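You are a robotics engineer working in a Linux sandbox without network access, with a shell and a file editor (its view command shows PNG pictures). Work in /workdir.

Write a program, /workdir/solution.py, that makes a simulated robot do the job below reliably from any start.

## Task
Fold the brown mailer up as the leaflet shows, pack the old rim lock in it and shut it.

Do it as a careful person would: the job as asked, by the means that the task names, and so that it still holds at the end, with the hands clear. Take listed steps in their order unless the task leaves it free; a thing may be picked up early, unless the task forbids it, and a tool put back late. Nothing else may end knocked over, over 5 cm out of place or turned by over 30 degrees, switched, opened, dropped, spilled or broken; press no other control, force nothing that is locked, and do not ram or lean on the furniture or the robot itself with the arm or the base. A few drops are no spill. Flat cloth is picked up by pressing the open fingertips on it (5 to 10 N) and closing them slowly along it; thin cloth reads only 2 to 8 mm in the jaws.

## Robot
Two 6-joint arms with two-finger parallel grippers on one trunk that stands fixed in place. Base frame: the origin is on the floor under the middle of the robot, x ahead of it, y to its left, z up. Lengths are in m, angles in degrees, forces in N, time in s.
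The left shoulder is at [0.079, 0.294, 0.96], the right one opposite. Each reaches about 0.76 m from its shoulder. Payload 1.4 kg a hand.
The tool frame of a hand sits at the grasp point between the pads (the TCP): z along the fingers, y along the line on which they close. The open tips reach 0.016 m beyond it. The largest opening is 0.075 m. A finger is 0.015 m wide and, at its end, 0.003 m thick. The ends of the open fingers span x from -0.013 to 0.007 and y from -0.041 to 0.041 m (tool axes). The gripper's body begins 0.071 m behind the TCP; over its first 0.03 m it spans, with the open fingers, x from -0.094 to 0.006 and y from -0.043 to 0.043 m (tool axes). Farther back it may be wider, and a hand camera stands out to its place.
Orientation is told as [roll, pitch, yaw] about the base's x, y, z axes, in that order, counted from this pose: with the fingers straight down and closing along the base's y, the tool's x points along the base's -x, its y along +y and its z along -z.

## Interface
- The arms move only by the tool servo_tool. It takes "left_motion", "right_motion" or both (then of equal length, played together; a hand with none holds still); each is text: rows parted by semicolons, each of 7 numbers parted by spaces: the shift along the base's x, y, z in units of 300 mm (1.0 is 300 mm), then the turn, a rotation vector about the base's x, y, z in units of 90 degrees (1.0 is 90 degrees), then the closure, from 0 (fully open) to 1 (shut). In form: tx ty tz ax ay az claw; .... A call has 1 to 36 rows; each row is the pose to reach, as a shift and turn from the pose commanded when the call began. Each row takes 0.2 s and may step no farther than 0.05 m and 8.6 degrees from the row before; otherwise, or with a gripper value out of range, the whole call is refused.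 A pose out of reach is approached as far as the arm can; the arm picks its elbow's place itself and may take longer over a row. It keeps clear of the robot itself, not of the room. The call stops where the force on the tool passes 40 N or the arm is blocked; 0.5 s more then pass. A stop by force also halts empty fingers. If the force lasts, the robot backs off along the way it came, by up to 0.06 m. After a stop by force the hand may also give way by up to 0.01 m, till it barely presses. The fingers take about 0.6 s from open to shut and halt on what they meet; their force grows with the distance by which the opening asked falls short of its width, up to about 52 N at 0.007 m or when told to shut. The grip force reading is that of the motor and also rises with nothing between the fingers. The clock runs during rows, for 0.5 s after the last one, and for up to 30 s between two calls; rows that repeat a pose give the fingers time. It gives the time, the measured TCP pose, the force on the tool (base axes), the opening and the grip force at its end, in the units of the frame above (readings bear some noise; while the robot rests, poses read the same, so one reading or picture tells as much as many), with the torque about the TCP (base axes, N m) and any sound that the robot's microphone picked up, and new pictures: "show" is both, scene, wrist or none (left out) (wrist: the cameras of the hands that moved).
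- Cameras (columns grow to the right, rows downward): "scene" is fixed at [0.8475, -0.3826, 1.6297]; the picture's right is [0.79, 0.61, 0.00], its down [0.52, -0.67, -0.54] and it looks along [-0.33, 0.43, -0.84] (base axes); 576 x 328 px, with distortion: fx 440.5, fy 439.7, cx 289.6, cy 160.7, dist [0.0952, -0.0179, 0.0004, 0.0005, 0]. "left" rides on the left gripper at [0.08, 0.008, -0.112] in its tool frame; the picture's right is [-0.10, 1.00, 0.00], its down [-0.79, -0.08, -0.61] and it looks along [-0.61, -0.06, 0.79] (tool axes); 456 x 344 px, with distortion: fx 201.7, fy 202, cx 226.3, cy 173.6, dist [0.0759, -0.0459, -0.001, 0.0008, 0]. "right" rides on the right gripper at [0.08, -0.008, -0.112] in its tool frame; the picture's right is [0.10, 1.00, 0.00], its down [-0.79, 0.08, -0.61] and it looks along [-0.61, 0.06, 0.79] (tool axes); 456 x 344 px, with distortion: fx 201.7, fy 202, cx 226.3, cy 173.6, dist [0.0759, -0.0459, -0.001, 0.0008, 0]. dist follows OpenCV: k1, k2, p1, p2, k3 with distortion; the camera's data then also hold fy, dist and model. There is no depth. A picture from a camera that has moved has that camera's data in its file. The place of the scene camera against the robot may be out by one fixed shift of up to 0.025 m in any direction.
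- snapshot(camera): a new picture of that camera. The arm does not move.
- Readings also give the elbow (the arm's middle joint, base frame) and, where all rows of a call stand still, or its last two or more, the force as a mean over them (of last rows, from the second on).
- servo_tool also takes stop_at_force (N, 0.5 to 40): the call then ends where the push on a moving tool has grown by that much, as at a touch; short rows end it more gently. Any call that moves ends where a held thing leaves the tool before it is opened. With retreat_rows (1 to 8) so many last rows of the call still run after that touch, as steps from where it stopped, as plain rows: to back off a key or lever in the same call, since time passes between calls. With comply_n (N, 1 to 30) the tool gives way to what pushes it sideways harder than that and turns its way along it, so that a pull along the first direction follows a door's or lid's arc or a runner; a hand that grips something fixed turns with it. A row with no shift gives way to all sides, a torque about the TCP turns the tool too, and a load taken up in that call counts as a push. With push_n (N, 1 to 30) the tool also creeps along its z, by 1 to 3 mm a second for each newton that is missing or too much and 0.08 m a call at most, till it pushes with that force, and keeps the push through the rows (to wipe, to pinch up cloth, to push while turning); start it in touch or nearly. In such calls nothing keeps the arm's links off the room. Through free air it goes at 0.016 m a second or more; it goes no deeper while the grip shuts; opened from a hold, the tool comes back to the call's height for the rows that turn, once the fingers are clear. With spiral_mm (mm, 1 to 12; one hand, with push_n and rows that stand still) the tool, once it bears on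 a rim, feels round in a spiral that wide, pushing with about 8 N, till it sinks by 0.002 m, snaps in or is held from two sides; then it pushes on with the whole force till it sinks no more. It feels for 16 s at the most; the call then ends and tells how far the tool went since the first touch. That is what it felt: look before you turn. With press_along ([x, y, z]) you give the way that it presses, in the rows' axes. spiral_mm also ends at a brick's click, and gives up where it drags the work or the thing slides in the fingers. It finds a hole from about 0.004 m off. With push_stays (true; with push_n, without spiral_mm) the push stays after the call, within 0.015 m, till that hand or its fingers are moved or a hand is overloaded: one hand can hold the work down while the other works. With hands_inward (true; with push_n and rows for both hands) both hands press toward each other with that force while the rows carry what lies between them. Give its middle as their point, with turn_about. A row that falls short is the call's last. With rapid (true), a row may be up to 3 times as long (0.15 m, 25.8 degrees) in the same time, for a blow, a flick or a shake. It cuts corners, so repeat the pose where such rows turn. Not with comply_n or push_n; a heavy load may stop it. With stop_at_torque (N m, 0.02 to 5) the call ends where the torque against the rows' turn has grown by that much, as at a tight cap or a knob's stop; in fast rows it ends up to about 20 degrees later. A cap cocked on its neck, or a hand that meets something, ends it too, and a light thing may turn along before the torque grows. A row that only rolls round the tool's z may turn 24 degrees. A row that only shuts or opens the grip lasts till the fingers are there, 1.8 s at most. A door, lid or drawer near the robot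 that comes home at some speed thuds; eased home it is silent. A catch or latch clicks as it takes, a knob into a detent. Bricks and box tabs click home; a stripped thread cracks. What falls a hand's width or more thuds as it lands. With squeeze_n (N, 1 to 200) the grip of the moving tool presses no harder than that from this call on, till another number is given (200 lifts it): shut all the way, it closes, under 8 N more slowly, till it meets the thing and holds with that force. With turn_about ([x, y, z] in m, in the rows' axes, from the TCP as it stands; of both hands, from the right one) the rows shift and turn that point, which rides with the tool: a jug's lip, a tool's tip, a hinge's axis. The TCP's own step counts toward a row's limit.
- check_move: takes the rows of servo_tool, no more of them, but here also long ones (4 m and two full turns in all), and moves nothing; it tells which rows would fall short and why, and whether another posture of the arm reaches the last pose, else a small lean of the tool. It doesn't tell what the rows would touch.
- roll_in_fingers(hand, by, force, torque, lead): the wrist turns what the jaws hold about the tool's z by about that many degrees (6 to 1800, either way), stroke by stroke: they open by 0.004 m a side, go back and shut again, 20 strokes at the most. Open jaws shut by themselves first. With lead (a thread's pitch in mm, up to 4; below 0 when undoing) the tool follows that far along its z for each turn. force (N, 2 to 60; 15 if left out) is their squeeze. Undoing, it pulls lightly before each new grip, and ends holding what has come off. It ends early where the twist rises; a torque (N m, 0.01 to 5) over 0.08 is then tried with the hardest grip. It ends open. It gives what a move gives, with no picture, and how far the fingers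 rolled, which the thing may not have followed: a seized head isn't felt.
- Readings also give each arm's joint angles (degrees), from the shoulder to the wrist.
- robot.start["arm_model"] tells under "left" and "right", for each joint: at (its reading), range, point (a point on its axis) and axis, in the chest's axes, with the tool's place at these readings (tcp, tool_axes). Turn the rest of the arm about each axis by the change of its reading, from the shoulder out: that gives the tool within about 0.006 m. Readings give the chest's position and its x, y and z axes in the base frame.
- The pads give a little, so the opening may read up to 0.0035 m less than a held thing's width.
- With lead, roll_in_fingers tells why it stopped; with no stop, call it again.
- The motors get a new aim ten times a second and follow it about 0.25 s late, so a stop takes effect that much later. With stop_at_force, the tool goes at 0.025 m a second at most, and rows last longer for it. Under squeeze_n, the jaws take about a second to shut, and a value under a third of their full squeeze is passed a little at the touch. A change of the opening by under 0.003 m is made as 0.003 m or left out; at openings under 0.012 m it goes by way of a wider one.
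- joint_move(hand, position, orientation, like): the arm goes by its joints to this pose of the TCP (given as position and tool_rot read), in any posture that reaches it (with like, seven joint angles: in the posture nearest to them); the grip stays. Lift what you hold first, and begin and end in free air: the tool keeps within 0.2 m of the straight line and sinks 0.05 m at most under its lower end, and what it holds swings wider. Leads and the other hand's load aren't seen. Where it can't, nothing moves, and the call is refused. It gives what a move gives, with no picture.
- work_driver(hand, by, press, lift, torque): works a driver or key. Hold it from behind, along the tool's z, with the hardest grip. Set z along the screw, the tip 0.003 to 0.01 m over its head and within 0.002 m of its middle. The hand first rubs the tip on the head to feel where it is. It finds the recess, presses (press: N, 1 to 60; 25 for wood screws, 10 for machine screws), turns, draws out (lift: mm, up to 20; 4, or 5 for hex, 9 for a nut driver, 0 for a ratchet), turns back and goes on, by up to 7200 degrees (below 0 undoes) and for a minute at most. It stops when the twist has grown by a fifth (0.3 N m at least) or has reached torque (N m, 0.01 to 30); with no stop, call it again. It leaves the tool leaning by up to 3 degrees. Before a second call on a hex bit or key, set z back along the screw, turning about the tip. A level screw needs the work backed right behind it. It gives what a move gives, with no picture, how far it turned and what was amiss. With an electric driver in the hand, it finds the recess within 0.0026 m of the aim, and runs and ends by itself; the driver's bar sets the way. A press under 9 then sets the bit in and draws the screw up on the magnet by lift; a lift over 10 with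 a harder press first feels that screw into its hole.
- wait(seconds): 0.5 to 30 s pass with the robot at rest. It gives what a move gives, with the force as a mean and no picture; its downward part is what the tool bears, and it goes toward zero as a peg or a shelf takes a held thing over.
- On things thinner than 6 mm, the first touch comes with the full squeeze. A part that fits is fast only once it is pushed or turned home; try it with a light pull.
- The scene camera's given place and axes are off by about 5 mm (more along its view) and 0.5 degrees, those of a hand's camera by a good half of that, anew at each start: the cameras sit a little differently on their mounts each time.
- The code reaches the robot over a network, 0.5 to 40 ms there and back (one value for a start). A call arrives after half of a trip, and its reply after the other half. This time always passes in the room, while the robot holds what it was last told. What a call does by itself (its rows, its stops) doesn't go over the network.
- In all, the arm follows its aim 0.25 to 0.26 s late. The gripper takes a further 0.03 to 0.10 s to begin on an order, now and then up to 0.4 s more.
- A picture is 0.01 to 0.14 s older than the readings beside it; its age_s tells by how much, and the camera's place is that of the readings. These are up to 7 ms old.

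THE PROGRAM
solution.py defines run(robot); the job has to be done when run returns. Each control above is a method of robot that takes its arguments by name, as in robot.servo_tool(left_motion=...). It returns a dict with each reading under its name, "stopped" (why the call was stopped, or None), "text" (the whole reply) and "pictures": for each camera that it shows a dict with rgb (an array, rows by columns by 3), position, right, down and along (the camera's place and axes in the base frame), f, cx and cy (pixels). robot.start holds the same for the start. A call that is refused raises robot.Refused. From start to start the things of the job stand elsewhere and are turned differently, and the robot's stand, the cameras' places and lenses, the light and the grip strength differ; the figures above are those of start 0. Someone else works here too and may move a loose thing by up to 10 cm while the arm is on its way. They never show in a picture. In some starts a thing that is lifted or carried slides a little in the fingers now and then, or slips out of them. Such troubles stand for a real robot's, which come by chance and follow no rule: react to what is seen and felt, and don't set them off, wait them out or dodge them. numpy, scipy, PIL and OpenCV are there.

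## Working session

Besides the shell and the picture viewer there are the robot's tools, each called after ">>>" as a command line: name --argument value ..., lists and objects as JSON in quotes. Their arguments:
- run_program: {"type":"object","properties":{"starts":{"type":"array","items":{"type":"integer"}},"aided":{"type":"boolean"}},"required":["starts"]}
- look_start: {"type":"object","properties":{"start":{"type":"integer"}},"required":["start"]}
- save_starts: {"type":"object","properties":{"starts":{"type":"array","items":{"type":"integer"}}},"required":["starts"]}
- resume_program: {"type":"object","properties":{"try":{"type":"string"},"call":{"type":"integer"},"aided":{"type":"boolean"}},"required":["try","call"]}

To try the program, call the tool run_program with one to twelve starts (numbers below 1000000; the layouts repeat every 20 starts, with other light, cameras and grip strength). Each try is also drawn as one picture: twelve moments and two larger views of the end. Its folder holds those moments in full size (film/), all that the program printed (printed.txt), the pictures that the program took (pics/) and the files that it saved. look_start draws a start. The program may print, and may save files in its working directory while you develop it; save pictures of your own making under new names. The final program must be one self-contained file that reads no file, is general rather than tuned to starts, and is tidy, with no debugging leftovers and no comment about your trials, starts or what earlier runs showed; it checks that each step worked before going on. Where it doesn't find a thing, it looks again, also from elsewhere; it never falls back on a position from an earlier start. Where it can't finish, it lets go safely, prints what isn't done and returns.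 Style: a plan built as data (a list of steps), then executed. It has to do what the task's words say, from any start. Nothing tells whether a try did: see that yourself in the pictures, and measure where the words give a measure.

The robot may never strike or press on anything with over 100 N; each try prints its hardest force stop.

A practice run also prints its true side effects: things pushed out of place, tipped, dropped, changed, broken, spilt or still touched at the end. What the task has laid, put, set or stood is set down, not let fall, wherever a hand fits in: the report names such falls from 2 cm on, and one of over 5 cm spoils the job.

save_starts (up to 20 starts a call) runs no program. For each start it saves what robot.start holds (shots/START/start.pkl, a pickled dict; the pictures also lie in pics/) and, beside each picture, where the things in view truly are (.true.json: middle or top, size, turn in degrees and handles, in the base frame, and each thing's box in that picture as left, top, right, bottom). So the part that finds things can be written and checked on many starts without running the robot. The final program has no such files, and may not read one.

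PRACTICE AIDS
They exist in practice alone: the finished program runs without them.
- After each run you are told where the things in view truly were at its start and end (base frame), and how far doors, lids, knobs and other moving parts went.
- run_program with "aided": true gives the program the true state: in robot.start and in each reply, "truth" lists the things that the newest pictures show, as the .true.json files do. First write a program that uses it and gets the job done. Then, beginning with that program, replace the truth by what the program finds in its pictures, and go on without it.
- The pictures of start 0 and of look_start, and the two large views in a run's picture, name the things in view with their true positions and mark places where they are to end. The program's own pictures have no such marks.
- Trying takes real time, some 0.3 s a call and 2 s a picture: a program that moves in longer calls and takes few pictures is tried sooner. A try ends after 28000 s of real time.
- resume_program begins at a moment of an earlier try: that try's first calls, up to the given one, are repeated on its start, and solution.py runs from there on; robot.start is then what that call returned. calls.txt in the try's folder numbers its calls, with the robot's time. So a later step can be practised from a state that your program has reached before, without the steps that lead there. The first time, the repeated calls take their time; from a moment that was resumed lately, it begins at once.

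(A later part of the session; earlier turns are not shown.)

>>> run_program --starts '[26,28,36,37,38,39]' --aided true

```text
start 26: the program ran to its end; ended at 988 s after 636 calls; force stops 0; side effects: none; picture: runs/090_start26/film.png
truly, at the start (base frame, m): brown mailer middle [0.44, 0.061, 0.741], turned -20.0 degrees; old rim lock middle [0.625, -0.109, 0.75], turned -138.0 degrees; brown mailer inside top [0.441, 0.065, 0.743], turned -20.0 degrees; brown mailer left inner wall middle [0.283, 0.118, 0.741], turned to 0.0 degrees (shut 90.0, open 0.0); brown mailer left wall top middle [0.308, 0.109, 0.741], turned to -0.0 degrees (shut 90.0, open 0.0); brown mailer left outer wall middle [0.334, 0.1, 0.741], turned to -0.0 degrees (shut 90.0, open 0.0); brown mailer left back ear middle [0.365, 0.165, 0.741], turned to 0.0 degrees (shut 90.0, open 0.0); brown mailer left front ear middle [0.315, 0.03, 0.741], turned to -0.0 degrees (shut 90.0, open 0.0); brown mailer left lid wing middle [0.401, 0.231, 0.741], turned to 0.0 degrees (shut 90.0, open 0.0); brown mailer back wall middle [0.465, 0.131, 0.741], turned to -0.0 degrees (shut 90.0, open 0.0); brown mailer lid middle [0.489, 0.198, 0.741], turned to -0.0 degrees (shut 90.0, open 0.0); brown mailer front wall middle [0.415, -0.007, 0.741], turned to 0.0 degrees (shut 90.0, open 0.0); brown mailer tuck flap middle [0.513, 0.262, 0.741], turned to -0.0 degrees (shut 90.0, open 0.0); brown mailer right front ear middle [0.515, -0.043, 0.741], turned to -0.0 degrees (shut 90.0, open 0.0); brown mailer right back ear middle [0.564, 0.093, 0.741], turned to 0.0 degrees (shut 90.0, open 0.0); brown mailer right outer wall middle [0.546, 0.023, 0.741], turned to -0.0 degrees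 (shut 90.0, open 0.0)
truly, at the end (base frame, m): brown mailer middle [0.331, 0.186, 0.741], turned -123.0 degrees; brown mailer inside top [0.335, 0.183, 0.743], turned -123.0 degrees; brown mailer lid middle [0.332, 0.185, 0.787], turned to 91.3 degrees (shut 90.0, open 0.0); brown mailer right wall top middle [0.284, 0.114, 0.789], turned to 93.9 degrees (shut 90.0, open 0.0); brown mailer front wall middle [0.29, 0.213, 0.765], turned to 89.0 degrees (shut 90.0, open 0.0); brown mailer tuck flap middle [0.292, 0.211, 0.764], turned to 88.1 degrees (shut 90.0, open 0.0); brown mailer left wall top middle [0.378, 0.257, 0.789], turned to 93.3 degrees (shut 90.0, open 0.0); brown mailer right lid wing middle [0.289, 0.121, 0.77], turned to 89.3 degrees (shut 90.0, open 0.0); brown mailer right inner wall middle [0.287, 0.118, 0.766], turned to 85.3 degrees (shut 90.0, open 0.0); brown mailer right outer wall middle [0.283, 0.112, 0.766], turned to 89.4 degrees (shut 90.0, open 0.0); brown mailer back wall middle [0.372, 0.159, 0.766], turned to 91.5 degrees (shut 90.0, open 0.0); brown mailer left inner wall middle [0.376, 0.254, 0.766], turned to 85.8 degrees (shut 90.0, open 0.0); brown mailer left outer wall middle [0.38, 0.26, 0.766], turned to 89.4 degrees (shut 90.0, open 0.0); mailer leaflet middle [0.564, 0.433, 0.873], turned -35.0 degrees
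truly, parts that move: brown mailer left inner wall turns from 90 (shut) to 0 (open) degrees: 0 at the start, 0 to 111.5 on the way, 85.8 at the end; brown mailer left wall top turns from 90 (shut) to 0 (open) degrees: -0 at the start, -0 to 96.8 on the way, 93.3 at the end; brown mailer left outer wall turns from 90 (shut) to 0 (open) degrees: -0 at the start, -3 to 90.3 on the way, 89.4 at the end; brown mailer left back ear turns from 90 (shut) to 0 (open) degrees: 0 at the start, -77.7 to 144 on the way, 89.4 at the end; brown mailer left front ear turns from 90 (shut) to 0 (open) degrees: -0 at the start, -0 to 152.5 on the way, 89.4 at the end; brown mailer left lid wing turns from 90 (shut) to 0 (open) degrees: 0 at the start, -1.8 to 162.9 on the way, 97.1 at the end; brown mailer back wall turns from 90 (shut) to 0 (open) degrees: -0 at the start, -0 to 160.4 on the way, 91.5 at the end; brown mailer lid turns from 90 (shut) to 0 (open) degrees: -0 at the start, -43.6 to 91.3 on the way, 91.3 at the end
fold the left back ear in: the card did not give way

start 28: the program ran to its end; ended at 526 s after 366 calls; force stops 0; side effects: none; picture: runs/090_start28/film.png
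truly, at the start (base frame, m): brown mailer middle [0.247, 0.28, 0.741], turned -25.0 degrees; old rim lock middle [0.545, 0.376, 0.75], turned -109.0 degrees; brown mailer inside top [0.248, 0.284, 0.743], turned -25.0 degrees; brown mailer back wall middle [0.278, 0.347, 0.741], turned to -0.0 degrees (shut 90.0, open 0.0); brown mailer left back ear middle [0.182, 0.391, 0.741], turned to 0.0 degrees (shut 90.0, open 0.0); brown mailer lid middle [0.309, 0.412, 0.741], turned to -0.0 degrees (shut 90.0, open 0.0); brown mailer left outer wall middle [0.145, 0.328, 0.741], turned to -0.0 degrees (shut 90.0, open 0.0); brown mailer left lid wing middle [0.224, 0.453, 0.741], turned to 0.0 degrees (shut 90.0, open 0.0); brown mailer left wall top middle [0.12, 0.34, 0.741], turned to -0.0 degrees (shut 90.0, open 0.0); brown mailer front wall middle [0.216, 0.214, 0.741], turned to 0.0 degrees (shut 90.0, open 0.0); brown mailer left inner wall middle [0.096, 0.351, 0.741], turned to 0.0 degrees (shut 90.0, open 0.0); brown mailer right back ear middle [0.373, 0.3, 0.741], turned to 0.0 degrees (shut 90.0, open 0.0); brown mailer left front ear middle [0.12, 0.26, 0.741], turned to -0.0 degrees (shut 90.0, open 0.0); brown mailer tuck flap middle [0.338, 0.473, 0.741], turned to -0.0 degrees (shut 90.0, open 0.0); brown mailer right lid wing middle [0.394, 0.373, 0.741], turned to 0.0 degrees (shut 90.0, open 0.0); brown mailer right outer wall middle [0.349, 0.232, 0.741], turned to -0.0 degrees (shut 90.0, open 0.0)
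truly, at the end (base frame, m): brown mailer middle [0.32, 0.243, 0.754], turned -19.0 degrees; old rim lock middle [0.545, 0.376, 0.75], turned -109.0 degrees; brown mailer inside top [0.321, 0.247, 0.754], turned -19.0 degrees; brown mailer left back ear middle [0.243, 0.345, 0.742], turned to 0.0 degrees (shut 90.0, open 0.0); brown mailer left lid wing middle [0.279, 0.411, 0.742], turned to 0.0 degrees (shut 90.0, open 0.0); brown mailer left outer wall middle [0.213, 0.281, 0.754], turned to 1.3 degrees (shut 90.0, open 0.0); brown mailer left wall top middle [0.188, 0.29, 0.755], turned to -0.7 degrees (shut 90.0, open 0.0); brown mailer back wall middle [0.344, 0.311, 0.742], turned to 13.8 degrees (shut 90.0, open 0.0); brown mailer left inner wall middle [0.163, 0.299, 0.755], turned to -0.8 degrees (shut 90.0, open 0.0); brown mailer lid middle [0.367, 0.379, 0.742], turned to 0.4 degrees (shut 90.0, open 0.0); brown mailer left front ear middle [0.199, 0.22, 0.783], turned to 0.0 degrees (shut 90.0, open 0.0); brown mailer front wall middle [0.298, 0.184, 0.784], turned to 36.2 degrees (shut 90.0, open 0.0); brown mailer tuck flap middle [0.39, 0.443, 0.742], turned to 0.0 degrees (shut 90.0, open 0.0); brown mailer right front ear middle [0.399, 0.149, 0.783], turned to 0.0 degrees (shut 90.0, open 0.0); brown mailer right lid wing middle [0.456, 0.349, 0.742], turned to 0.1 degrees (shut 90.0, open 0.0); brown mailer right back ear middle [0.443, 0.275, 0.742], turned to 0.0 degrees (shut 90.0, open 0.0)
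truly, parts that move: brown mailer back wall turns from 90 (shut) to 0 (open) degrees: -0 at the start, -0 to 34.3 on the way, 13.8 at the end; brown mailer left back ear turns from 90 (shut) to 0 (open) degrees: 0 at the start, 0 to 0 on the way, 0 at the end; brown mailer lid turns from 90 (shut) to 0 (open) degrees: -0 at the start, -0 to 0.5 on the way, 0.4 at the end; brown mailer left outer wall turns from 90 (shut) to 0 (open) degrees: -0 at the start, -0 to 1.6 on the way, 1.3 at the end; brown mailer left lid wing turns from 90 (shut) to 0 (open) degrees: 0 at the start, 0 to 0 on the way, 0 at the end; brown mailer left wall top turns from 90 (shut) to 0 (open) degrees: -0 at the start, -1.1 to -0 on the way, -0.7 at the end; brown mailer front wall turns from 90 (shut) to 0 (open) degrees: 0 at the start, 0 to 68.4 on the way, 36.2 at the end; brown mailer left inner wall turns from 90 (shut) to 0 (open) degrees: 0 at the start, -1.1 to 0 on the way, -0.8 at the end
raise the front wall: stopped in row 1 (right hand): the arm was blocked (hand on something outside); the commanded pose is now the measured one
raise the front wall: stopped in row 1 (right hand): the arm was blocked (hand on something outside); the commanded pose is now the measured one
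raise the front wall: stopped in row 16 (right hand): the arm was blocked (hand on something outside); the commanded pose is now the measured one

start 36: the program ran to its end; ended at 960 s after 671 calls; force stops 1, the hardest at 40 N; side effects: none; picture: runs/090_start36/film.png
truly, at the start (base frame, m): brown mailer middle [0.291, 0.155, 0.741], turned -48.0 degrees; old rim lock middle [0.563, 0.015, 0.75], turned 61.0 degrees; brown mailer inside top [0.294, 0.157, 0.743], turned -48.0 degrees; brown mailer left lid wing middle [0.338, 0.322, 0.741], turned to 0.0 degrees (shut 90.0, open 0.0); brown mailer left back ear middle [0.275, 0.282, 0.741], turned to 0.0 degrees (shut 90.0, open 0.0); brown mailer lid middle [0.4, 0.251, 0.741], turned to -0.0 degrees (shut 90.0, open 0.0); brown mailer tuck flap middle [0.451, 0.297, 0.741], turned to -0.0 degrees (shut 90.0, open 0.0); brown mailer back wall middle [0.346, 0.204, 0.741], turned to -0.0 degrees (shut 90.0, open 0.0); brown mailer left outer wall middle [0.217, 0.239, 0.741], turned to -0.0 degrees (shut 90.0, open 0.0); brown mailer left wall top middle [0.198, 0.259, 0.741], turned to -0.0 degrees (shut 90.0, open 0.0); brown mailer left inner wall middle [0.181, 0.279, 0.741], turned to 0.0 degrees (shut 90.0, open 0.0); mailer leaflet middle [0.549, 0.473, 0.873], turned -29.0 degrees; brown mailer right lid wing middle [0.463, 0.182, 0.741], turned to 0.0 degrees (shut 90.0, open 0.0); brown mailer left front ear middle [0.167, 0.186, 0.741], turned to -0.0 degrees (shut 90.0, open 0.0); brown mailer right back ear middle [0.416, 0.123, 0.741], turned to 0.0 degrees (shut 90.0, open 0.0); brown mailer front wall middle [0.237, 0.106, 0.741], turned to 0.0 degrees (shut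 90.0, open 0.0)
truly, at the end (base frame, m): brown mailer middle [0.345, 0.158, 0.741], turned -124.0 degrees; brown mailer inside top [0.348, 0.156, 0.743], turned -124.0 degrees; brown mailer lid middle [0.345, 0.158, 0.787], turned to 91.4 degrees (shut 90.0, open 0.0); brown mailer right wall top middle [0.298, 0.088, 0.789], turned to 91.4 degrees (shut 90.0, open 0.0); brown mailer front wall middle [0.303, 0.186, 0.765], turned to 89.2 degrees (shut 90.0, open 0.0); brown mailer tuck flap middle [0.306, 0.184, 0.764], turned to 88.0 degrees (shut 90.0, open 0.0); brown mailer left wall top middle [0.392, 0.229, 0.789], turned to 89.4 degrees (shut 90.0, open 0.0); brown mailer right lid wing middle [0.302, 0.094, 0.77], turned to 88.6 degrees (shut 90.0, open 0.0); brown mailer right inner wall middle [0.3, 0.091, 0.766], turned to 87.8 degrees (shut 90.0, open 0.0); brown mailer right outer wall middle [0.296, 0.085, 0.766], turned to 89.4 degrees (shut 90.0, open 0.0); brown mailer back wall middle [0.386, 0.131, 0.766], turned to 91.4 degrees (shut 90.0, open 0.0); brown mailer left inner wall middle [0.39, 0.226, 0.766], turned to 89.8 degrees (shut 90.0, open 0.0); brown mailer left outer wall middle [0.394, 0.232, 0.766], turned to 89.4 degrees (shut 90.0, open 0.0); mailer leaflet middle [0.549, 0.473, 0.873], turned -29.0 degrees
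truly, parts that move: brown mailer left lid wing turns from 90 (shut) to 0 (open) degrees: 0 at the start, -0.2 to 145.6 on the way, 88.6 at the end; brown mailer left back ear turns from 90 (shut) to 0 (open) degrees: 0 at the start, -77.1 to 138.4 on the way, 89.4 at the end; brown mailer lid turns from 90 (shut) to 0 (open) degrees: -0 at the start, -40.1 to 91.4 on the way, 91.4 at the end; brown mailer tuck flap turns from 90 (shut) to 0 (open) degrees: -0 at the start, -1.3 to 116.9 on the way, 88 at the end; brown mailer back wall turns from 90 (shut) to 0 (open) degrees: -0 at the start, -0 to 160.2 on the way, 91.4 at the end; brown mailer left outer wall turns from 90 (shut) to 0 (open) degrees: -0 at the start, -0.2 to 90 on the way, 89.4 at the end; brown mailer left wall top turns from 90 (shut) to 0 (open) degrees: -0 at the start, -0.4 to 98.4 on the way, 89.4 at the end; brown mailer left inner wall turns from 90 (shut) to 0 (open) degrees: 0 at the start, -0.5 to 111.4 on the way, 89.8 at the end
raise the front wall: stopped in row 1 (left hand): the force on the tool passed its limit at 40 N (the readings are from after the stop); the commanded pose is now the measured one

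start 37: the program ran to its end; ended at 996 s after 632 calls; force stops 0; side effects: none; picture: runs/090_start37/film.png
truly, at the start (base frame, m): brown mailer middle [0.337, 0.133, 0.741], turned -30.0 degrees; old rim lock middle [0.524, 0.013, 0.75], turned -128.0 degrees; brown mailer inside top [0.339, 0.137, 0.743], turned -30.0 degrees; brown mailer left back ear middle [0.28, 0.248, 0.741], turned to 0.0 degrees (shut 90.0, open 0.0); brown mailer left lid wing middle [0.327, 0.307, 0.741], turned to 0.0 degrees (shut 90.0, open 0.0); brown mailer back wall middle [0.373, 0.197, 0.741], turned to -0.0 degrees (shut 90.0, open 0.0); brown mailer left outer wall middle [0.239, 0.189, 0.741], turned to -0.0 degrees (shut 90.0, open 0.0); brown mailer left wall top middle [0.215, 0.202, 0.741], turned to -0.0 degrees (shut 90.0, open 0.0); brown mailer lid middle [0.409, 0.26, 0.741], turned to -0.0 degrees (shut 90.0, open 0.0); brown mailer left inner wall middle [0.192, 0.215, 0.741], turned to 0.0 degrees (shut 90.0, open 0.0); brown mailer left front ear middle [0.209, 0.123, 0.741], turned to -0.0 degrees (shut 90.0, open 0.0); brown mailer tuck flap middle [0.443, 0.319, 0.741], turned to -0.0 degrees (shut 90.0, open 0.0); brown mailer front wall middle [0.301, 0.07, 0.741], turned to 0.0 degrees (shut 90.0, open 0.0); brown mailer right lid wing middle [0.491, 0.214, 0.741], turned to 0.0 degrees (shut 90.0, open 0.0); brown mailer right back ear middle [0.465, 0.144, 0.741], turned to 0.0 degrees (shut 90.0, open 0.0); brown mailer right outer wall middle [0.435, 0.078, 0.741], turned to -0.0 degrees (shut 90.0, open 0.0)
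truly, at the end (base frame, m): brown mailer middle [0.385, 0.203, 0.741], turned 64.0 degrees; brown mailer inside top [0.381, 0.205, 0.743], turned 64.0 degrees; brown mailer right wall top middle [0.422, 0.28, 0.789], turned to 93.6 degrees (shut 90.0, open 0.0); brown mailer right lid wing middle [0.418, 0.273, 0.77], turned to 88.6 degrees (shut 90.0, open 0.0); brown mailer lid middle [0.384, 0.204, 0.787], turned to 91.4 degrees (shut 90.0, open 0.0); brown mailer right outer wall middle [0.424, 0.283, 0.766], turned to 89.4 degrees (shut 90.0, open 0.0); brown mailer right inner wall middle [0.421, 0.276, 0.766], turned to 85.5 degrees (shut 90.0, open 0.0); brown mailer back wall middle [0.341, 0.225, 0.766], turned to 91.4 degrees (shut 90.0, open 0.0); brown mailer left wall top middle [0.347, 0.127, 0.789], turned to 93.6 degrees (shut 90.0, open 0.0); brown mailer tuck flap middle [0.427, 0.183, 0.764], turned to 88.0 degrees (shut 90.0, open 0.0); brown mailer front wall middle [0.43, 0.181, 0.765], turned to 89.2 degrees (shut 90.0, open 0.0); brown mailer left outer wall middle [0.346, 0.124, 0.766], turned to 89.4 degrees (shut 90.0, open 0.0); brown mailer left inner wall middle [0.349, 0.13, 0.766], turned to 85.5 degrees (shut 90.0, open 0.0); mailer leaflet middle [0.679, 0.428, 0.873], turned -50.0 degrees
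truly, parts that move: brown mailer left back ear turns from 90 (shut) to 0 (open) degrees: 0 at the start, -78.9 to 148.5 on the way, 89.4 at the end; brown mailer left lid wing turns from 90 (shut) to 0 (open) degrees: 0 at the start, -1.1 to 141.5 on the way, 88.6 at the end; brown mailer back wall turns from 90 (shut) to 0 (open) degrees: -0 at the start, -0 to 161.1 on the way, 91.4 at the end; brown mailer left outer wall turns from 90 (shut) to 0 (open) degrees: -0 at the start, -0 to 90.5 on the way, 89.4 at the end; brown mailer left wall top turns from 90 (shut) to 0 (open) degrees: -0 at the start, -0 to 94 on the way, 93.6 at the end; brown mailer lid turns from 90 (shut) to 0 (open) degrees: -0 at the start, -50.7 to 91.4 on the way, 91.4 at the end; brown mailer left inner wall turns from 90 (shut) to 0 (open) degrees: 0 at the start, 0 to 111.1 on the way, 85.5 at the end; brown mailer left front ear turns from 90 (shut) to 0 (open) degrees: -0 at the start, -72.3 to 154.1 on the way, 89.4 at the end

start 38: the program ran to its end; ended at 1041 s after 684 calls; force stops 0; side effects: none; picture: runs/090_start38/film.png
truly, at the start (base frame, m): brown mailer middle [0.322, 0.023, 0.741], turned -73.0 degrees; old rim lock middle [0.569, -0.189, 0.75], turned -48.0 degrees; brown mailer inside top [0.326, 0.024, 0.743], turned -73.0 degrees; brown mailer left outer wall middle [0.288, 0.13, 0.741], turned to -0.0 degrees (shut 90.0, open 0.0); brown mailer left wall top middle [0.28, 0.156, 0.741], turned to -0.0 degrees (shut 90.0, open 0.0); brown mailer left back ear middle [0.359, 0.146, 0.741], turned to 0.0 degrees (shut 90.0, open 0.0); brown mailer left inner wall middle [0.272, 0.182, 0.741], turned to 0.0 degrees (shut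 90.0, open 0.0); brown mailer left front ear middle [0.221, 0.103, 0.741], turned to -0.0 degrees (shut 90.0, open 0.0); brown mailer back wall middle [0.392, 0.045, 0.741], turned to -0.0 degrees (shut 90.0, open 0.0); brown mailer left lid wing middle [0.433, 0.157, 0.741], turned to 0.0 degrees (shut 90.0, open 0.0); brown mailer front wall middle [0.252, 0.001, 0.741], turned to 0.0 degrees (shut 90.0, open 0.0); brown mailer lid middle [0.461, 0.067, 0.741], turned to -0.0 degrees (shut 90.0, open 0.0); brown mailer right back ear middle [0.423, -0.056, 0.741], turned to 0.0 degrees (shut 90.0, open 0.0); brown mailer right outer wall middle [0.356, -0.084, 0.741], turned to -0.0 degrees (shut 90.0, open 0.0); brown mailer tuck flap middle [0.526, 0.087, 0.741], turned to -0.0 degrees (shut 90.0, open 0.0); brown mailer right front ear middle [0.285, -0.1, 0.741], turned to -0.0 degrees (shut 90.0, open 0.0)
truly, at the end (base frame, m): brown mailer middle [0.376, 0.054, 0.741], turned -127.0 degrees; brown mailer inside top [0.379, 0.051, 0.743], turned -127.0 degrees; brown mailer right wall top middle [0.325, -0.015, 0.789], turned to 93.4 degrees (shut 90.0, open 0.0); brown mailer right outer wall middle [0.323, -0.017, 0.766], turned to 89.4 degrees (shut 90.0, open 0.0); brown mailer right lid wing middle [0.33, -0.009, 0.77], turned to 88.6 degrees (shut 90.0, open 0.0); brown mailer right inner wall middle [0.327, -0.012, 0.766], turned to 85.7 degrees (shut 90.0, open 0.0); brown mailer lid middle [0.376, 0.054, 0.787], turned to 91.4 degrees (shut 90.0, open 0.0); brown mailer front wall middle [0.336, 0.084, 0.765], turned to 89.1 degrees (shut 90.0, open 0.0); brown mailer tuck flap middle [0.338, 0.082, 0.764], turned to 88.0 degrees (shut 90.0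, open 0.0); brown mailer left wall top middle [0.427, 0.122, 0.789], turned to 93.8 degrees (shut 90.0, open 0.0); brown mailer back wall middle [0.415, 0.025, 0.766], turned to 91.4 degrees (shut 90.0, open 0.0); brown mailer left inner wall middle [0.424, 0.119, 0.766], turned to 85.3 degrees (shut 90.0, open 0.0); brown mailer left outer wall middle [0.429, 0.125, 0.766], turned to 89.4 degrees (shut 90.0, open 0.0); mailer leaflet middle [0.577, 0.292, 0.873], turned -42.0 degrees
truly, parts that move: brown mailer left outer wall turns from 90 (shut) to 0 (open) degrees: -0 at the start, -0.1 to 90.5 on the way, 89.4 at the end; brown mailer left wall top turns from 90 (shut) to 0 (open) degrees: -0 at the start, -1.1 to 96.6 on the way, 93.8 at the end; brown mailer left back ear turns from 90 (shut) to 0 (open) degrees: 0 at the start, -78.1 to 144.5 on the way, 89.4 at the end; brown mailer left inner wall turns from 90 (shut) to 0 (open) degrees: 0 at the start, -1.2 to 111.5 on the way, 85.3 at the end; brown mailer left front ear turns from 90 (shut) to 0 (open) degrees: -0 at the start, -0 to 153.7 on the way, 89.4 at the end; brown mailer back wall turns from 90 (shut) to 0 (open) degrees: -0 at the start, -0 to 160.5 on the way, 91.4 at the end; brown mailer left lid wing turns from 90 (shut) to 0 (open) degrees: 0 at the start, -0.2 to 154.6 on the way, 91.1 at the end; brown mailer front wall turns from 90 (shut) to 0 (open) degrees: 0 at the start, 0 to 122.4 on the way, 89.1 at the end

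start 39: the program ran to its end; ended at 1012 s after 651 calls; force stops 0; side effects: none; picture: runs/090_start39/film.png
truly, at the start (base frame, m): brown mailer middle [0.311, 0.024, 0.741], turned -44.0 degrees; old rim lock middle [0.607, -0.176, 0.75], turned 1.0 degrees; brown mailer inside top [0.314, 0.027, 0.743], turned -44.0 degrees; brown mailer right front ear middle [0.339, -0.101, 0.741], turned to -0.0 degrees (shut 90.0, open 0.0); brown mailer right outer wall middle [0.393, -0.053, 0.741], turned to -0.0 degrees (shut 90.0, open 0.0); brown mailer right wall top middle [0.413, -0.072, 0.741], turned to 0.0 degrees (shut 90.0, open 0.0); brown mailer front wall middle [0.261, -0.029, 0.741], turned to 0.0 degrees (shut 90.0, open 0.0); brown mailer right inner wall middle [0.432, -0.09, 0.741], turned to 0.0 degrees (shut 90.0, open 0.0); brown mailer left outer wall middle [0.23, 0.102, 0.741], turned to -0.0 degrees (shut 90.0, open 0.0); brown mailer left wall top middle [0.21, 0.12, 0.741], turned to -0.0 degrees (shut 90.0, open 0.0); brown mailer left back ear middle [0.284, 0.149, 0.741], turned to 0.0 degrees (shut 90.0, open 0.0); brown mailer left front ear middle [0.185, 0.045, 0.741], turned to -0.0 degrees (shut 90.0, open 0.0); brown mailer left inner wall middle [0.191, 0.139, 0.741], turned to 0.0 degrees (shut 90.0, open 0.0); brown mailer back wall middle [0.362, 0.078, 0.741], turned to -0.0 degrees (shut 90.0, open 0.0); brown mailer right back ear middle [0.438, 0.003, 0.741], turned to 0.0 degrees (shut 90.0, open 0.0); brown mailer left lid wing middle [0.344, 0.195, 0.741], turned to 0.0 degrees (shut 90.0, open 0.0)
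truly, at the end (base frame, m): brown mailer middle [0.344, 0.104, 0.741], turned 65.0 degrees; brown mailer inside top [0.341, 0.106, 0.743], turned 65.0 degrees; brown mailer right wall top middle [0.38, 0.182, 0.789], turned to 90.1 degrees (shut 90.0, open 0.0); brown mailer right lid wing middle [0.376, 0.175, 0.77], turned to 88.7 degrees (shut 90.0, open 0.0); brown mailer right inner wall middle [0.378, 0.178, 0.766], turned to 89.0 degrees (shut 90.0, open 0.0); brown mailer right outer wall middle [0.381, 0.185, 0.766], turned to 89.4 degrees (shut 90.0, open 0.0); brown mailer lid middle [0.344, 0.104, 0.787], turned to 91.5 degrees (shut 90.0, open 0.0); brown mailer back wall middle [0.3, 0.125, 0.766], turned to 91.3 degrees (shut 90.0, open 0.0); brown mailer left wall top middle [0.309, 0.027, 0.79], turned to 87.1 degrees (shut 90.0, open 0.0); brown mailer tuck flap middle [0.387, 0.085, 0.764], turned to 88.0 degrees (shut 90.0, open 0.0); brown mailer front wall middle [0.39, 0.083, 0.765], turned to 89.2 degrees (shut 90.0, open 0.0); brown mailer left outer wall middle [0.307, 0.024, 0.766], turned to 89.4 degrees (shut 90.0, open 0.0); brown mailer left inner wall middle [0.31, 0.03, 0.767], turned to 92.0 degrees (shut 90.0, open 0.0); mailer leaflet middle [0.602, 0.315, 0.873], turned -59.0 degrees
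truly, parts that move: brown mailer right front ear turns from 90 (shut) to 0 (open) degrees: -0 at the start, -0 to 151.5 on the way, 89.4 at the end; brown mailer right outer wall turns from 90 (shut) to 0 (open) degrees: -0 at the start, -0 to 90.4 on the way, 89.4 at the end; brown mailer right wall top turns from 90 (shut) to 0 (open) degrees: 0 at the start, 0 to 97.9 on the way, 90.1 at the end; brown mailer front wall turns from 90 (shut) to 0 (open) degrees: 0 at the start, 0 to 100 on the way, 89.2 at the end; brown mailer right inner wall turns from 90 (shut) to 0 (open) degrees: 0 at the start, 0 to 111 on the way, 89 at the end; brown mailer left outer wall turns from 90 (shut) to 0 (open) degrees: -0 at the start, -0 to 90 on the way, 89.4 at the end; brown mailer left wall top turns from 90 (shut) to 0 (open) degrees: -0 at the start, -0 to 96 on the way, 87.1 at the end; brown mailer left back ear turns from 90 (shut) to 0 (open) degrees: 0 at the start, -77.1 to 143.9 on the way, 89.4 at the end
```

```bash
cd /workdir; cat o.sh tr.sh; cat runs/090_start28/out.txt | cut -c1-220; echo; grep -v "^MARK" runs/090_start36/out.txt | head -30 | cut -c1-220
```

```text
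# short log of a run: o.sh NNN
for d in runs/$1*; do echo "== $d"; grep -v "^MARK\|^   lock .* True\|^ \[\[\|^survey\|^   look\|lock at" $d/out.txt | cut -c1-${2:-150} | sed 's/the commanded pose is now the measured one//; s/^ > //; s/^ carried/c/; s/ opt / /; s/^ *//; s/heard: //; s/fold the //; s/ in:/:/; s/roll the //; s/raise the //; s/ side wall over/ wall/; s/break the back //' | tr '\n' ';' | sed 's/;/; /g'; echo; done
# tr.sh run from to [grep]
awk -v a=$2 -v b=$3 '/^  [0-9]+ t/ && $1>=a && $1<=b' runs/$1*/trace.txt | grep -e "${4:-.}" | sed 's/ t[0-9]* box/ /; s/^  //' | awk '{b=$2 $3 $4; if(b==p){$2="";$3="";$4=""}; p=b; print}' | tr -s ' ' | cut -c1-150
MARK 0 t0 stage 0
   lock 3 True cov0.65 (5 6 0)
    4 lock at (545 376 750) -109.0
   lock 23 True cov0.66 (2 8 0)
MARK 23 t55 stage 1
   lock 26 True cov0.63 (2 9 -1)
 carried left(0 160 3)+right(0 0 3) 1 to(260 281 -25) miss(0 2 -2)
   lock 58 True cov0.65 (4 7 1)
 carried left(0 0 3) 4 to(311 233 -26) miss(1 -6 3)
 > break the back crease: right m25 opt 5/3
MARK 101 t185 stage 2
 > raise the front wall: right m25 opt 5/3
    116 stopped in row 1 (right hand): the arm was blocked (hand on something outside); the comman
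TROUBLE 116 stopped in row 1 (right hand): the arm was blocked (hand on something outside); the commanded pose is now the measured one
MARK 126 t220 stage 2
 > raise the front wall: right m25 opt 5/3
    160 stopped in row 1 (right hand): the arm was blocked (hand on something outside); the comman
TROUBLE 160 stopped in row 1 (right hand): the arm was blocked (hand on something outside); the commanded pose is now the measured one
MARK 170 t267 stage 2
 > raise the front wall: right m19 opt 5/3
   look 183 err(-1 2 0) cov1.00 fr 25/34
    210 stopped in row 16 (right hand): the arm was blocked (hand on something outside); the comma
TROUBLE 210 stopped in row 16 (right hand): the arm was blocked (hand on something outside); the commanded pose is now the measured one
MARK 220 t322 stage 2
   look 223 err(-2 4 1) cov0.99 fr 54/36 ba -3/13 tilt 0/13
 > break the back crease: right m8 opt 5/3
   look 227 err(-2 4 0) cov0.99 fr 54/36 ba -3/13 tilt 0/13
   look 233 err(-1 2 1) cov0.99 fr 58/36 ba -2/13 tilt 0/13
   look 245 err(-3 4 1) cov0.99 fr 55/36 ba -2/14 tilt 0/14
MARK 245 t355 stage 1
 > break the back crease: right m8 opt 5/3
   look 249 err(-3 3 0) cov0.99 fr 55/36 ba -3/14 tilt 0/14
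   look 255 err(-2 2 1) cov0.99 fr 57/36 ba -3/14 tilt 0/14
   look 267 err(-3 3 1) cov0.99 fr 55/36 ba -2/14 tilt 0/14
MARK 267 t387 stage 1
   look 270 err(-3 4 1) cov0.99 fr 55/36 ba -2/14 tilt 0/14
 > break the back crease: right m9 opt 5/3
   look 274 err(-3 3 1) cov0.99 fr 55/36 ba -3/14 tilt 0/14
   look 280 err(-2 2 1) cov0.99 fr 57/36 ba -2/14 tilt 0/14
   look 292 err(-3 3 1) cov0.99 fr 55/36 ba -2/14 tilt 0/14
MARK 292 t422 stage 1
   look 295 err(-3 4 1) cov0.99 fr 55/36 ba -2/14 tilt 0/14
 > break the back crease: right m9 opt 5/3
   look 299 err(-3 3 0) cov0.99 fr 55/36 ba -3/14 tilt 0/14
   look 305 err(-2 2 1) cov0.99 fr 57/36 ba -2/14 tilt 0/14
   look 316 err(-4 4 1) cov0.99 fr 55/36 ba -2/14 tilt 0/14
MARK 316 t457 stage 1
   look 319 err(-3 4 1) cov0.99 fr 55/36 ba -2/14 tilt 0/14
 > break the back crease: right m9 opt 5/3
   look 323 err(-3 4 1) cov0.99 fr 55/36 ba -3/14 tilt 0/14
   look 329 err(-2 3 1) cov0.99 fr 58/36 ba -2/14 tilt 0/14
   look 341 err(-3 4 0) cov0.99 fr 55/36 ba -2/14 tilt 0/14
MARK 341 t492 stage 1
   look 344 err(-3 4 0) cov0.99 fr 55/36 ba -2/14 tilt 0/14
 > break the back crease: right m9 opt 5/3
   look 348 err(-3 4 0) cov0.99 fr 55/36 ba -3/14 tilt 0/14
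   look 354 err(-2 2 0) cov0.99 fr 58/36 ba -1/14 tilt 0/14
   look 366 err(-3 4 0) cov0.99 fr 56/36 ba -2/14 tilt 0/14
END t526 real654 ['break the back crease', 'raise the back wall'] fr36 ba14 li0 tu0 lfe0 lbe0 lo1 lt-1 li-1 lw0 rfe0 rbe0 ro1 rt-0 ri-0 rw0

   lock 3 True cov0.58 (-10 -11 0)
    4 lock at (563 15 750) 61.0
   lock 23 True cov0.68 (3 2 0)
   lock 26 True cov0.66 (2 1 2)
 carried left(0 160 3)+right(120 0 3) 6 to(318 56 -32) miss(6 0 0)
 > break the back crease: right m20 opt 3/3
 > raise the front wall: right m17 opt 3/3
   look 91 err(0 5 2) cov0.99 
    114 stopped in row 1 (left hand): the force on the tool passed its limit at 40 N (the readings
TROUBLE 114 stopped in row 1 (left hand): the force on the tool passed its limit at 40 N (the readings are from after the stop); the commanded pose is now the measured one
   lock 130 True cov0.57 (8 -4 3)
 carried left(25 -54 15) 10 to(365 125 80) miss(-4 9 -2)
   lock 149 True cov0.78 (-2 3 1)
   look 165 err(2 -5 2) cov1.00 
 carried left(25 -54 15) 9 to(361 137 185) miss(9 3 -2)
 > raise the back wall: right m16 opt 11/9
   look 175 err(0 -5 1) cov1.00 
   lock 231 True cov0.56 (3 3 3)
 carried left(-25 -54 15) 7 to(394 122 259) miss(-3 -1 -6)
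 > fold the left back ear in: left m25 opt 5/4
   look 252 err(-6 3 1) cov1.00 
   look 294 err(-4 2 2) cov1.00 lbe 72/80
 > fold the left front ear in: left m25 opt 5/19
   look 298 err(-5 2 2) cov1.00 
 > fold the right back ear in: right m19 opt 3/0
   look 330 err(-7 -3 2) cov1.00 
   look 362 err(-5 0 2) cov1.00 rbe 90/80
 > fold the right front ear in: right m13 opt 6/9
   look 366 err(-5 -2 2) cov1.00 rbe 90/80
   look 374 err(-6 -1 1) cov1.00 
```

```bash
cd /workdir; bash tr.sh 090_start28 66 212; echo; bash tr.sh 090_start36 84 116; head -8 runs/090_start28/out.txt; grep -A1 survey runs/090_start28/out.txt runs/088_start28/out.txt; grep -n "116\|115" runs/090_start28/calls.txt | cut -c1-400
```

```text
66 (311 228 -23) |l(9 -6 4) e(-8 -3 1) w0 
67 |l(9 -6 4) e(-7 -3 1) w0
68 |l(9 -6 4) e(-7 -3 1) w0
69 (312 227 -23) |l(9 -6 4) e(-6 -3 1) w0 
70 |l(10 -6 4) e(-5 -3 1) w0
71 |l(10 -6 4) e(-5 -3 1) w0
72 |l(7 -5 6) e(-3 0 2) w0
73 |l(15 -1 95) e(0 2 2) w0
74 |l(-56 63 230) e(-2 1 0) w75
78 |l(32 65 92) e(1 0 -1) w0
82 |l(31 65 14) e(1 -1 -1) w0
83 |l(29 65 3) e(-1 0 0) w0
84 |r(40 -111 50) e(0 -2 0) w0
88 |r(38 -111 -18) e(-3 -1 0) w0
89 (315 235 -23) |r(41 -69 74) e(1 -16 -10) w0 |l(30 56 3) e(0 -1 0) w0 fr=7 ba=33 tilt=34
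90 (316 235 -23) |r(40 -66 77) e(1 -12 -6) w0 fr=9
91 |r(40 -65 78) e(1 -12 -6) w0
92 |r(40 -65 78) e(1 -12 -6) w0
93 |r(40 -65 78) e(1 -12 -6) w0
94 (313 228 -23) |r(39 -112 50) e(-1 -1 0) w0 |l(29 64 3) e(-1 0 0) w0 fr=1 ba=14 tilt=14
95 |r(43 -147 247) e(2 -1 0) w75
96 |l(29 63 4) e(0 -1 1) w0
97 (312 226 -23) |l(28 66 92) e(-2 0 -1) w0 tilt=2
98 |l(-88 81 146) e(0 1 0) w75 tilt=0
102 |l(31 18 93) e(0 0 0) w0
106 |l(29 17 14) e(-1 -1 -1) w0
107 |l(28 18 2) e(-2 0 -1) w0
108 |r(41 -110 48) e(-1 -1 -2) w0
112 |r(38 -110 -18) e(-2 -2 0) w0
113 |r(38 -82 3) e(-1 -10 -11) w0 |l(28 17 3) e(-2 -1 0) w0 fr=16
114 |r(38 -82 4) e(-1 -10 -10) w0
115 (312 227 -23) |r(38 -82 5) e(-1 -8 -8) w0 fr=20
116 (313 229 -23) |r(38 -90 -1) e(-1 -15 -14) w0 fr=6
118 (314 229 -23) |l(29 12 6) e(0 0 0) w0 tilt=2
119 |l(29 12 6) e(0 0 0) w0
120 (314 230 -22) |l(23 22 94) e(-1 0 0) w0 
122 |r(36 -92 -1) e(-1 -1 -1) w0
123 |r(36 -92 0) e(-1 -1 -1) w0
124 |r(43 -110 82) e(1 1 -1) w0 tilt=0
125 |l(-96 83 220) e(0 2 0) w75
126 |r(43 -178 220) e(0 1 2) w75
130 |l(31 16 93) e(0 -2 0) w0
134 |l(31 16 15) e(1 -2 0) w0
135 |l(30 18 2) e(0 0 -1) w0
136 |r(38 -111 47) e(-3 -2 -3) w0
140 |r(38 -111 -19) e(-1 -2 -1) w0
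141 |r(37 -78 8) e(-2 -6 -6) w0 |l(30 17 3) e(0 -1 0) w0 fr=24
142 |r(37 -78 8) e(-1 -5 -6) w0
143 |r(38 -77 9) e(-1 -5 -5) w0 fr=26
144 |r(38 -77 9) e(-1 -4 -5) w0
145 |r(38 -76 10) e(-1 -3 -3) w0 fr=31
146 (314 231 -22) |r(39 -65 35) e(-1 8 5) w0 |l(31 16 5) e(0 -1 2) w0 fr=44 tilt=7
147 |r(39 -65 35) e(0 8 6) w0
148 |r(39 -66 34) e(-1 7 5) w0
149 |r(39 -67 34) e(0 6 4) w0
150 |r(39 -68 33) e(-1 5 3) w0
151 |r(38 -66 32) e(-1 -4 -4) w0 |l(30 15 4) e(0 -1 1) w0 fr=50 tilt=4
152 |r(38 -65 34) e(-1 -3 -2) w0 fr=52
153 (314 230 -22) |r(38 -64 33) e(-1 -3 -4) w0 
154 |r(38 -63 32) e(-1 -2 -4) w0
155 |r(38 -64 32) e(-1 -3 -4) w0
156 |r(38 -62 26) e(-1 -14 -13) w0 |l(30 16 2) e(0 -1 -1) w0 fr=59 tilt=0
157 |r(38 -62 26) e(-1 -13 -12) w0
158 |r(38 -61 27) e(-1 -13 -12) w0
159 |r(38 -59 28) e(-1 -11 -11) w0 fr=64
160 (314 232 -22) |r(38 -72 17) e(-2 -22 -22) w0 fr=44
162 (315 233 -22) |l(32 14 5) e(0 0 0) w0 
163 |l(32 14 5) e(0 0 0) w0
164 (316 237 -21) |l(27 21 92) e(0 2 -1) w0 fr=34 tilt=10
166 |r(39 -69 25) e(1 0 0) w0
167 |r(39 -69 25) e(0 0 0) w0
168 (316 236 -21) |r(43 -87 107) e(0 1 0) w0 tilt=0
169 |l(-94 81 220) e(0 1 1) w74
170 |r(40 -181 218) e(0 1 0) w75
174 |l(31 18 95) e(0 0 2) w0
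178 |l(28 15 14) e(-3 -2 -1) w0
179 |l(27 17 2) e(-4 -1 -1) w0
180 |r(40 -110 48) e(-1 0 -2) w0
184 |r(38 -109 -19) e(-2 0 -1) w0
185 |r(41 -63 22) e(1 9 9) w0 |l(27 16 2) e(-4 -1 -1) w0 fr=53
186 |r(41 -64 22) e(1 9 9) w0
187 |r(41 -64 22) e(1 9 8) w0
188 |r(41 -64 21) e(1 8 8) w0
189 |r(40 -67 19) e(1 6 5) w0 fr=49
190 |r(40 -68 30) e(0 4 0) w0 |l(27 16 2) e(-4 -2 -1) w0 fr=54
191 |r(40 -68 30) e(0 4 1) w0
192 |r(40 -68 30) e(0 4 1) w0
193 |r(40 -69 32) e(0 3 2) w0
194 |r(40 -69 32) e(0 3 2) w0
195 |r(39 -67 32) e(0 -6 -4) w0 |l(27 16 2) e(-4 -2 -1) w0 fr=59
196 |r(39 -66 33) e(0 -5 -3) w0
197 |r(39 -66 33) e(0 -5 -3) w0 fr=61
198 |r(39 -65 34) e(0 -4 -3) w0
199 |r(39 -65 34) e(0 -4 -2) w0
200 |r(39 -59 26) e(0 -11 -13) w0 |l(27 16 2) e(-4 -2 -1) w0 fr=66
201 |r(39 -59 26) e(0 -11 -13) w0
202 |r(39 -59 26) e(0 -11 -12) w0
203 |r(40 -59 27) e(0 -10 -12) w0
204 |r(40 -57 28) e(0 -9 -11) w0 fr=68
205 |r(39 -54 16) e(0 -19 -21) w0 |l(27 16 2) e(-4 -2 -1) w0 fr=64
206 |r(39 -54 17) e(0 -18 -20) w0
207 |r(39 -53 16) e(0 -17 -20) w0
208 |r(39 -53 16) e(0 -17 -20) w0
209 |r(39 -53 16) e(0 -17 -20) w0
210 (317 237 -20) |r(38 -68 5) e(0 -31 -32) w0 fr=45
212 (317 238 -20) |l(27 12 5) e(0 0 0) w0 

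86 (326 57 -32) |l(26 19 14) e(0 -1 -1) w0 
87 |l(24 18 0) e(-2 -1 -3) w0
88 |r(41 -108 50) e(1 0 0) w0
92 |r(44 -105 -18) e(0 0 0) w0
93 |r(40 -81 10) e(-3 -12 -4) w0 |l(24 17 2) e(-2 -2 -1) w0 fr=10 tilt=7
94 (326 58 -31) |r(39 -82 10) e(-3 -11 -3) w0 
95 |r(40 -80 11) e(-2 -10 -3) w0
96 (327 58 -31) |r(39 -80 11) e(-1 -8 -3) w0 
97 |r(40 -79 11) e(-1 -8 -3) w0
98 (328 59 -31) |r(40 -75 29) e(0 -3 -1) w0 |l(24 16 4) e(-2 0 1) w0 fr=14 ba=14 lo=3 ro=3 tilt=14
99 (328 60 -31) |r(41 -75 30) e(0 -3 0) w0 
100 (330 61 -29) |r(40 -72 32) e(3 -7 -4) w0 |l(25 15 4) e(-1 3 1) w0 fr=16
101 (331 61 -28) |r(40 -66 37) e(5 0 1) w0 fr=30
102 |r(40 -56 44) e(5 10 8) w0 fr=48
103 |r(40 -56 44) e(5 10 7) w0
104 |r(40 -57 42) e(4 9 6) w0 tilt=12
105 (330 60 -28) |r(40 -56 30) e(4 -4 -9) w0 |l(24 16 1) e(-1 3 -2) w0 fr=59 tilt=4
106 |r(40 -55 30) e(4 -4 -9) w0
107 |r(40 -55 30) e(3 -4 -9) w0
108 |r(39 -55 30) e(3 -3 -9) w0
109 |r(36 -54 32) e(0 -2 -7) w0
110 |r(35 -53 23) e(-1 -14 -13) w0 |l(24 16 0) e(-2 3 -3) w0 fr=66 tilt=1
111 |r(36 -50 25) e(-1 -11 -12) w0 fr=71
112 |r(35 -46 27) e(-1 -7 -9) w0 fr=83
113 (330 61 -28) |r(36 -43 30) e(-1 -3 -6) w0 fr=92 tilt=3
114 (336 71 -27) |r(30 -60 30) e(-5 -8 -7) w0 fr=58 ro=1
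116 |l(27 5 5) e(0 0 0) w0
MARK 0 t0 stage 0
   lock 3 True cov0.65 (5 6 0)
    4 lock at (545 376 750) -109.0
   lock 23 True cov0.66 (2 8 0)
MARK 23 t55 stage 1
   lock 26 True cov0.63 (2 9 -1)
 carried left(0 160 3)+right(0 0 3) 1 to(260 281 -25) miss(0 2 -2)
   lock 58 True cov0.65 (4 7 1)
115:115 204.7 s servo_tool
116:116 205.9 s servo_tool
```

View /workdir/runs/090_start28/film.png

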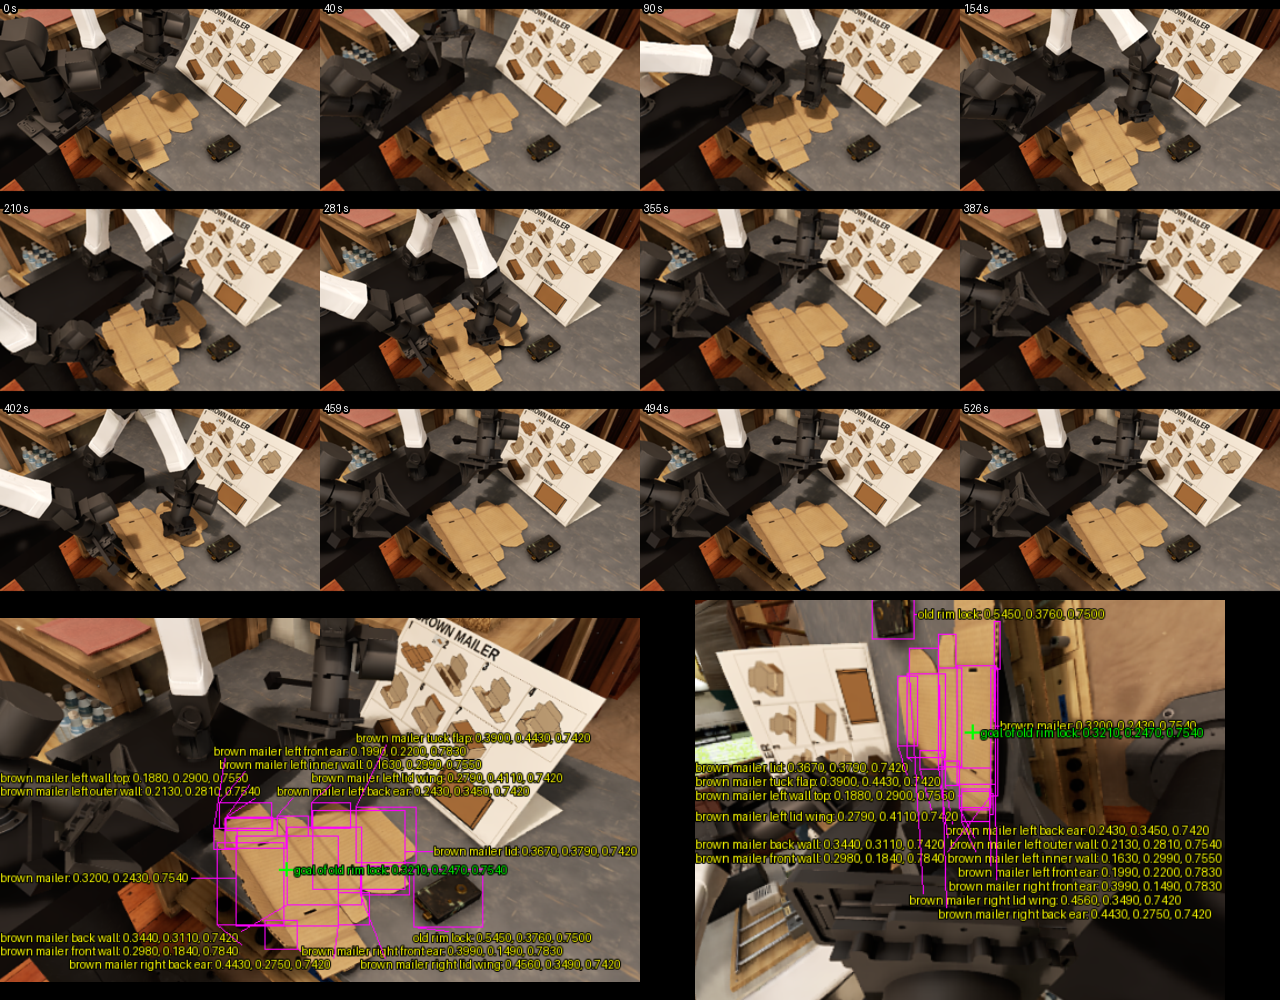

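```bash
cd /workdir; grep -v "^MARK" runs/088_start28/out.txt | head -12 | cut -c1-200; bash tr.sh 088_start28 100 150 | head -60; ls runs/090_start28; cat lib.py | head -60
```

```text
   lock 3 True cov0.65 (5 6 0)
    4 lock at (545 376 750) -109.0
   lock 23 True cov0.66 (4 9 -1)
   lock 26 True cov0.64 (5 8 0)
 carried left(0 160 3)+right(0 0 3) 1 to(262 280 -25) miss(-5 2 -1)
   lock 59 True cov0.65 (5 8 2)
 carried left(0 160 3)+right(0 0 3) 7 to(334 228 3) miss(-22 -8 -8)
 > break the back crease: right m25 opt 0/3
 > raise the front wall: right m24 opt 0/3
 > raise the back wall: left m13 opt 6/2
    161 stopped in row 5 (left hand): the arm was blocked (forearm on something outside); the comm
TROUBLE 161 stopped in row 5 (left hand): the arm was blocked (forearm on something outside); the commanded pose is now the measured one
100 (312 220 -5) |r(42 -110 -18) e(-1 -1 0) w0 
101 (313 229 -5) |r(42 -66 75) e(0 -13 -9) w0 |l(29 56 4) e(-2 0 1) w0 fr=9 ba=34 tilt=34
102 |r(42 -63 77) e(0 -10 -7) w0
103 |r(42 -61 79) e(0 -8 -5) w0 fr=14
104 |r(42 -61 79) e(0 -8 -5) w0
105 |r(42 -61 79) e(0 -8 -5) w0
106 (313 221 -5) |r(41 -112 48) e(-1 -1 -2) w0 |l(28 64 4) e(-2 1 1) w0 fr=1 ba=14 tilt=14
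107 |r(-43 -148 245) e(3 0 0) w75 ro=2
108 (313 221 -4) |l(30 63 5) e(0 -1 1) w0 
109 (313 219 -4) |l(31 64 94) e(-1 -2 1) w0 tilt=0
110 |l(-69 107 145) e(0 0 0) w75
114 |l(31 17 93) e(-1 -1 0) w0
118 |l(31 15 13) e(-1 -3 -2) w0
119 |l(29 17 3) e(-2 0 0) w0
120 |r(41 -111 50) e(0 -2 0) w0
124 |r(38 -112 -19) e(-3 -3 -1) w0
125 |r(41 -82 2) e(0 -10 -12) w0 |l(29 16 3) e(-2 -2 0) w0 fr=20
126 |r(41 -81 5) e(0 -8 -8) w0 fr=24
127 |r(41 -78 10) e(0 -6 -4) w0 fr=30
128 |r(41 -77 13) e(0 -4 -1) w0 fr=34
129 |r(40 -74 16) e(0 -2 2) w0 fr=38
130 |r(41 -65 28) e(0 6 -1) w0 |l(29 16 3) e(-2 -2 0) w0 fr=54
131 |r(41 -65 28) e(0 6 -1) w0
132 (313 219 -5) |r(41 -65 30) e(0 5 1) w0 
133 |r(41 -67 31) e(-1 4 2) w0
134 |r(41 -68 32) e(-1 3 2) w0
135 (312 219 -5) |r(41 -66 31) e(-1 -6 -5) w0 |l(30 16 4) e(-2 -2 1) w0 fr=57
136 |r(41 -65 32) e(-1 -5 -5) w0 fr=60
137 |r(41 -64 33) e(-1 -4 -3) w0
138 |r(41 -62 34) e(-1 -2 -2) w0 fr=65
139 |r(41 -61 35) e(-1 -1 -1) w0 fr=67
140 |r(41 -48 37) e(-2 -1 -2) w0 |l(30 16 3) e(-2 -2 0) w0 fr=90
141 |r(41 -34 37) e(-1 0 0) w0 |l(30 16 3) e(-2 -2 0) w0 fr=114
142 |r(41 -34 37) e(-1 0 1) w0
143 |r(41 -100 67) e(-3 -3 -3) w0 |l(30 18 3) e(-2 -1 0) w0 fr=64
144 |r(-52 -173 218) e(1 -4 -2) w75
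145 |l(31 16 5) e(1 -2 2) w0
146 |l(31 18 93) e(-1 0 0) w0 tilt=3
147 (313 221 -5) |l(-72 105 147) e(0 -1 0) w74 tilt=14
calls.txt
film
film.png
log.pkl
looks
m0.pkl
m101.pkl
m126.pkl
m170.pkl
m220.pkl
m23.pkl
m245.pkl
m267.pkl
m292.pkl
m316.pkl
m341.pkl
out.txt
pics
printed.txt
solution.py
trace.txt
import util,time,pickle,sys
from util import truth,start,save,grid
for f in ('core','rig','card','eye','plan','moves','job'): exec(compile(open('/workdir/src/%s.py'%f).read(),'/workdir/src/%s.py'%f,'exec'))
class R:
    def __init__(s,st): s.start=st
def draw(view,things=(),edge=None,cols=((0,255,0),(0,255,255),(255,0,255))):
    im=view.picture['rgb'].copy(); im[view.hidden>0]=im[view.hidden>0]*[.6,.6,.6]+[0,0,50]
    for t,c in zip(things,cols):
        for f in t.shown():
            p=view.project(f)
            if np.isfinite(p).all(): cv2.polylines(im,[(16*p.clip(-9999,9999)).astype(np.int32)],True,c,1,cv2.LINE_AA,4)
    if edge is not None:
        P=np.array([[*(edge[:2]*edge[2]+t*np.array([-edge[1],edge[0]])),TABLE] for t in np.arange(-.8,.8,.02)])
        for p in view.project(P):
            if np.isfinite(p).all() and abs(p).max()<999: cv2.circle(im,tuple(p.round().astype(int).tolist()),1,(255,0,0),-1)
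    return im
def revive(run,n):
    import glob
    d=pickle.load(open(glob.glob('/workdir/runs/%s*/m%d.pkl'%(run,n))[0],'rb')); J=Job(R(d['start']))
    J.arms.__dict__.update(d['arms']); J.arms.aim={h:Way(**a) for h,a in d['aim'].items()}; J.eyes.__dict__.update(d['eyes']); J.edge=d['edge']; J.packed=d['packed']; J.crowded=d.get('crowded'); J.surveyed=True
    for t,st in zip((J.mailer,J.lock,J.leaflet),d['things']): t.state=st
    return J,d
np.set_printoptions(precision=1,suppress=True,linewidth=160)
```

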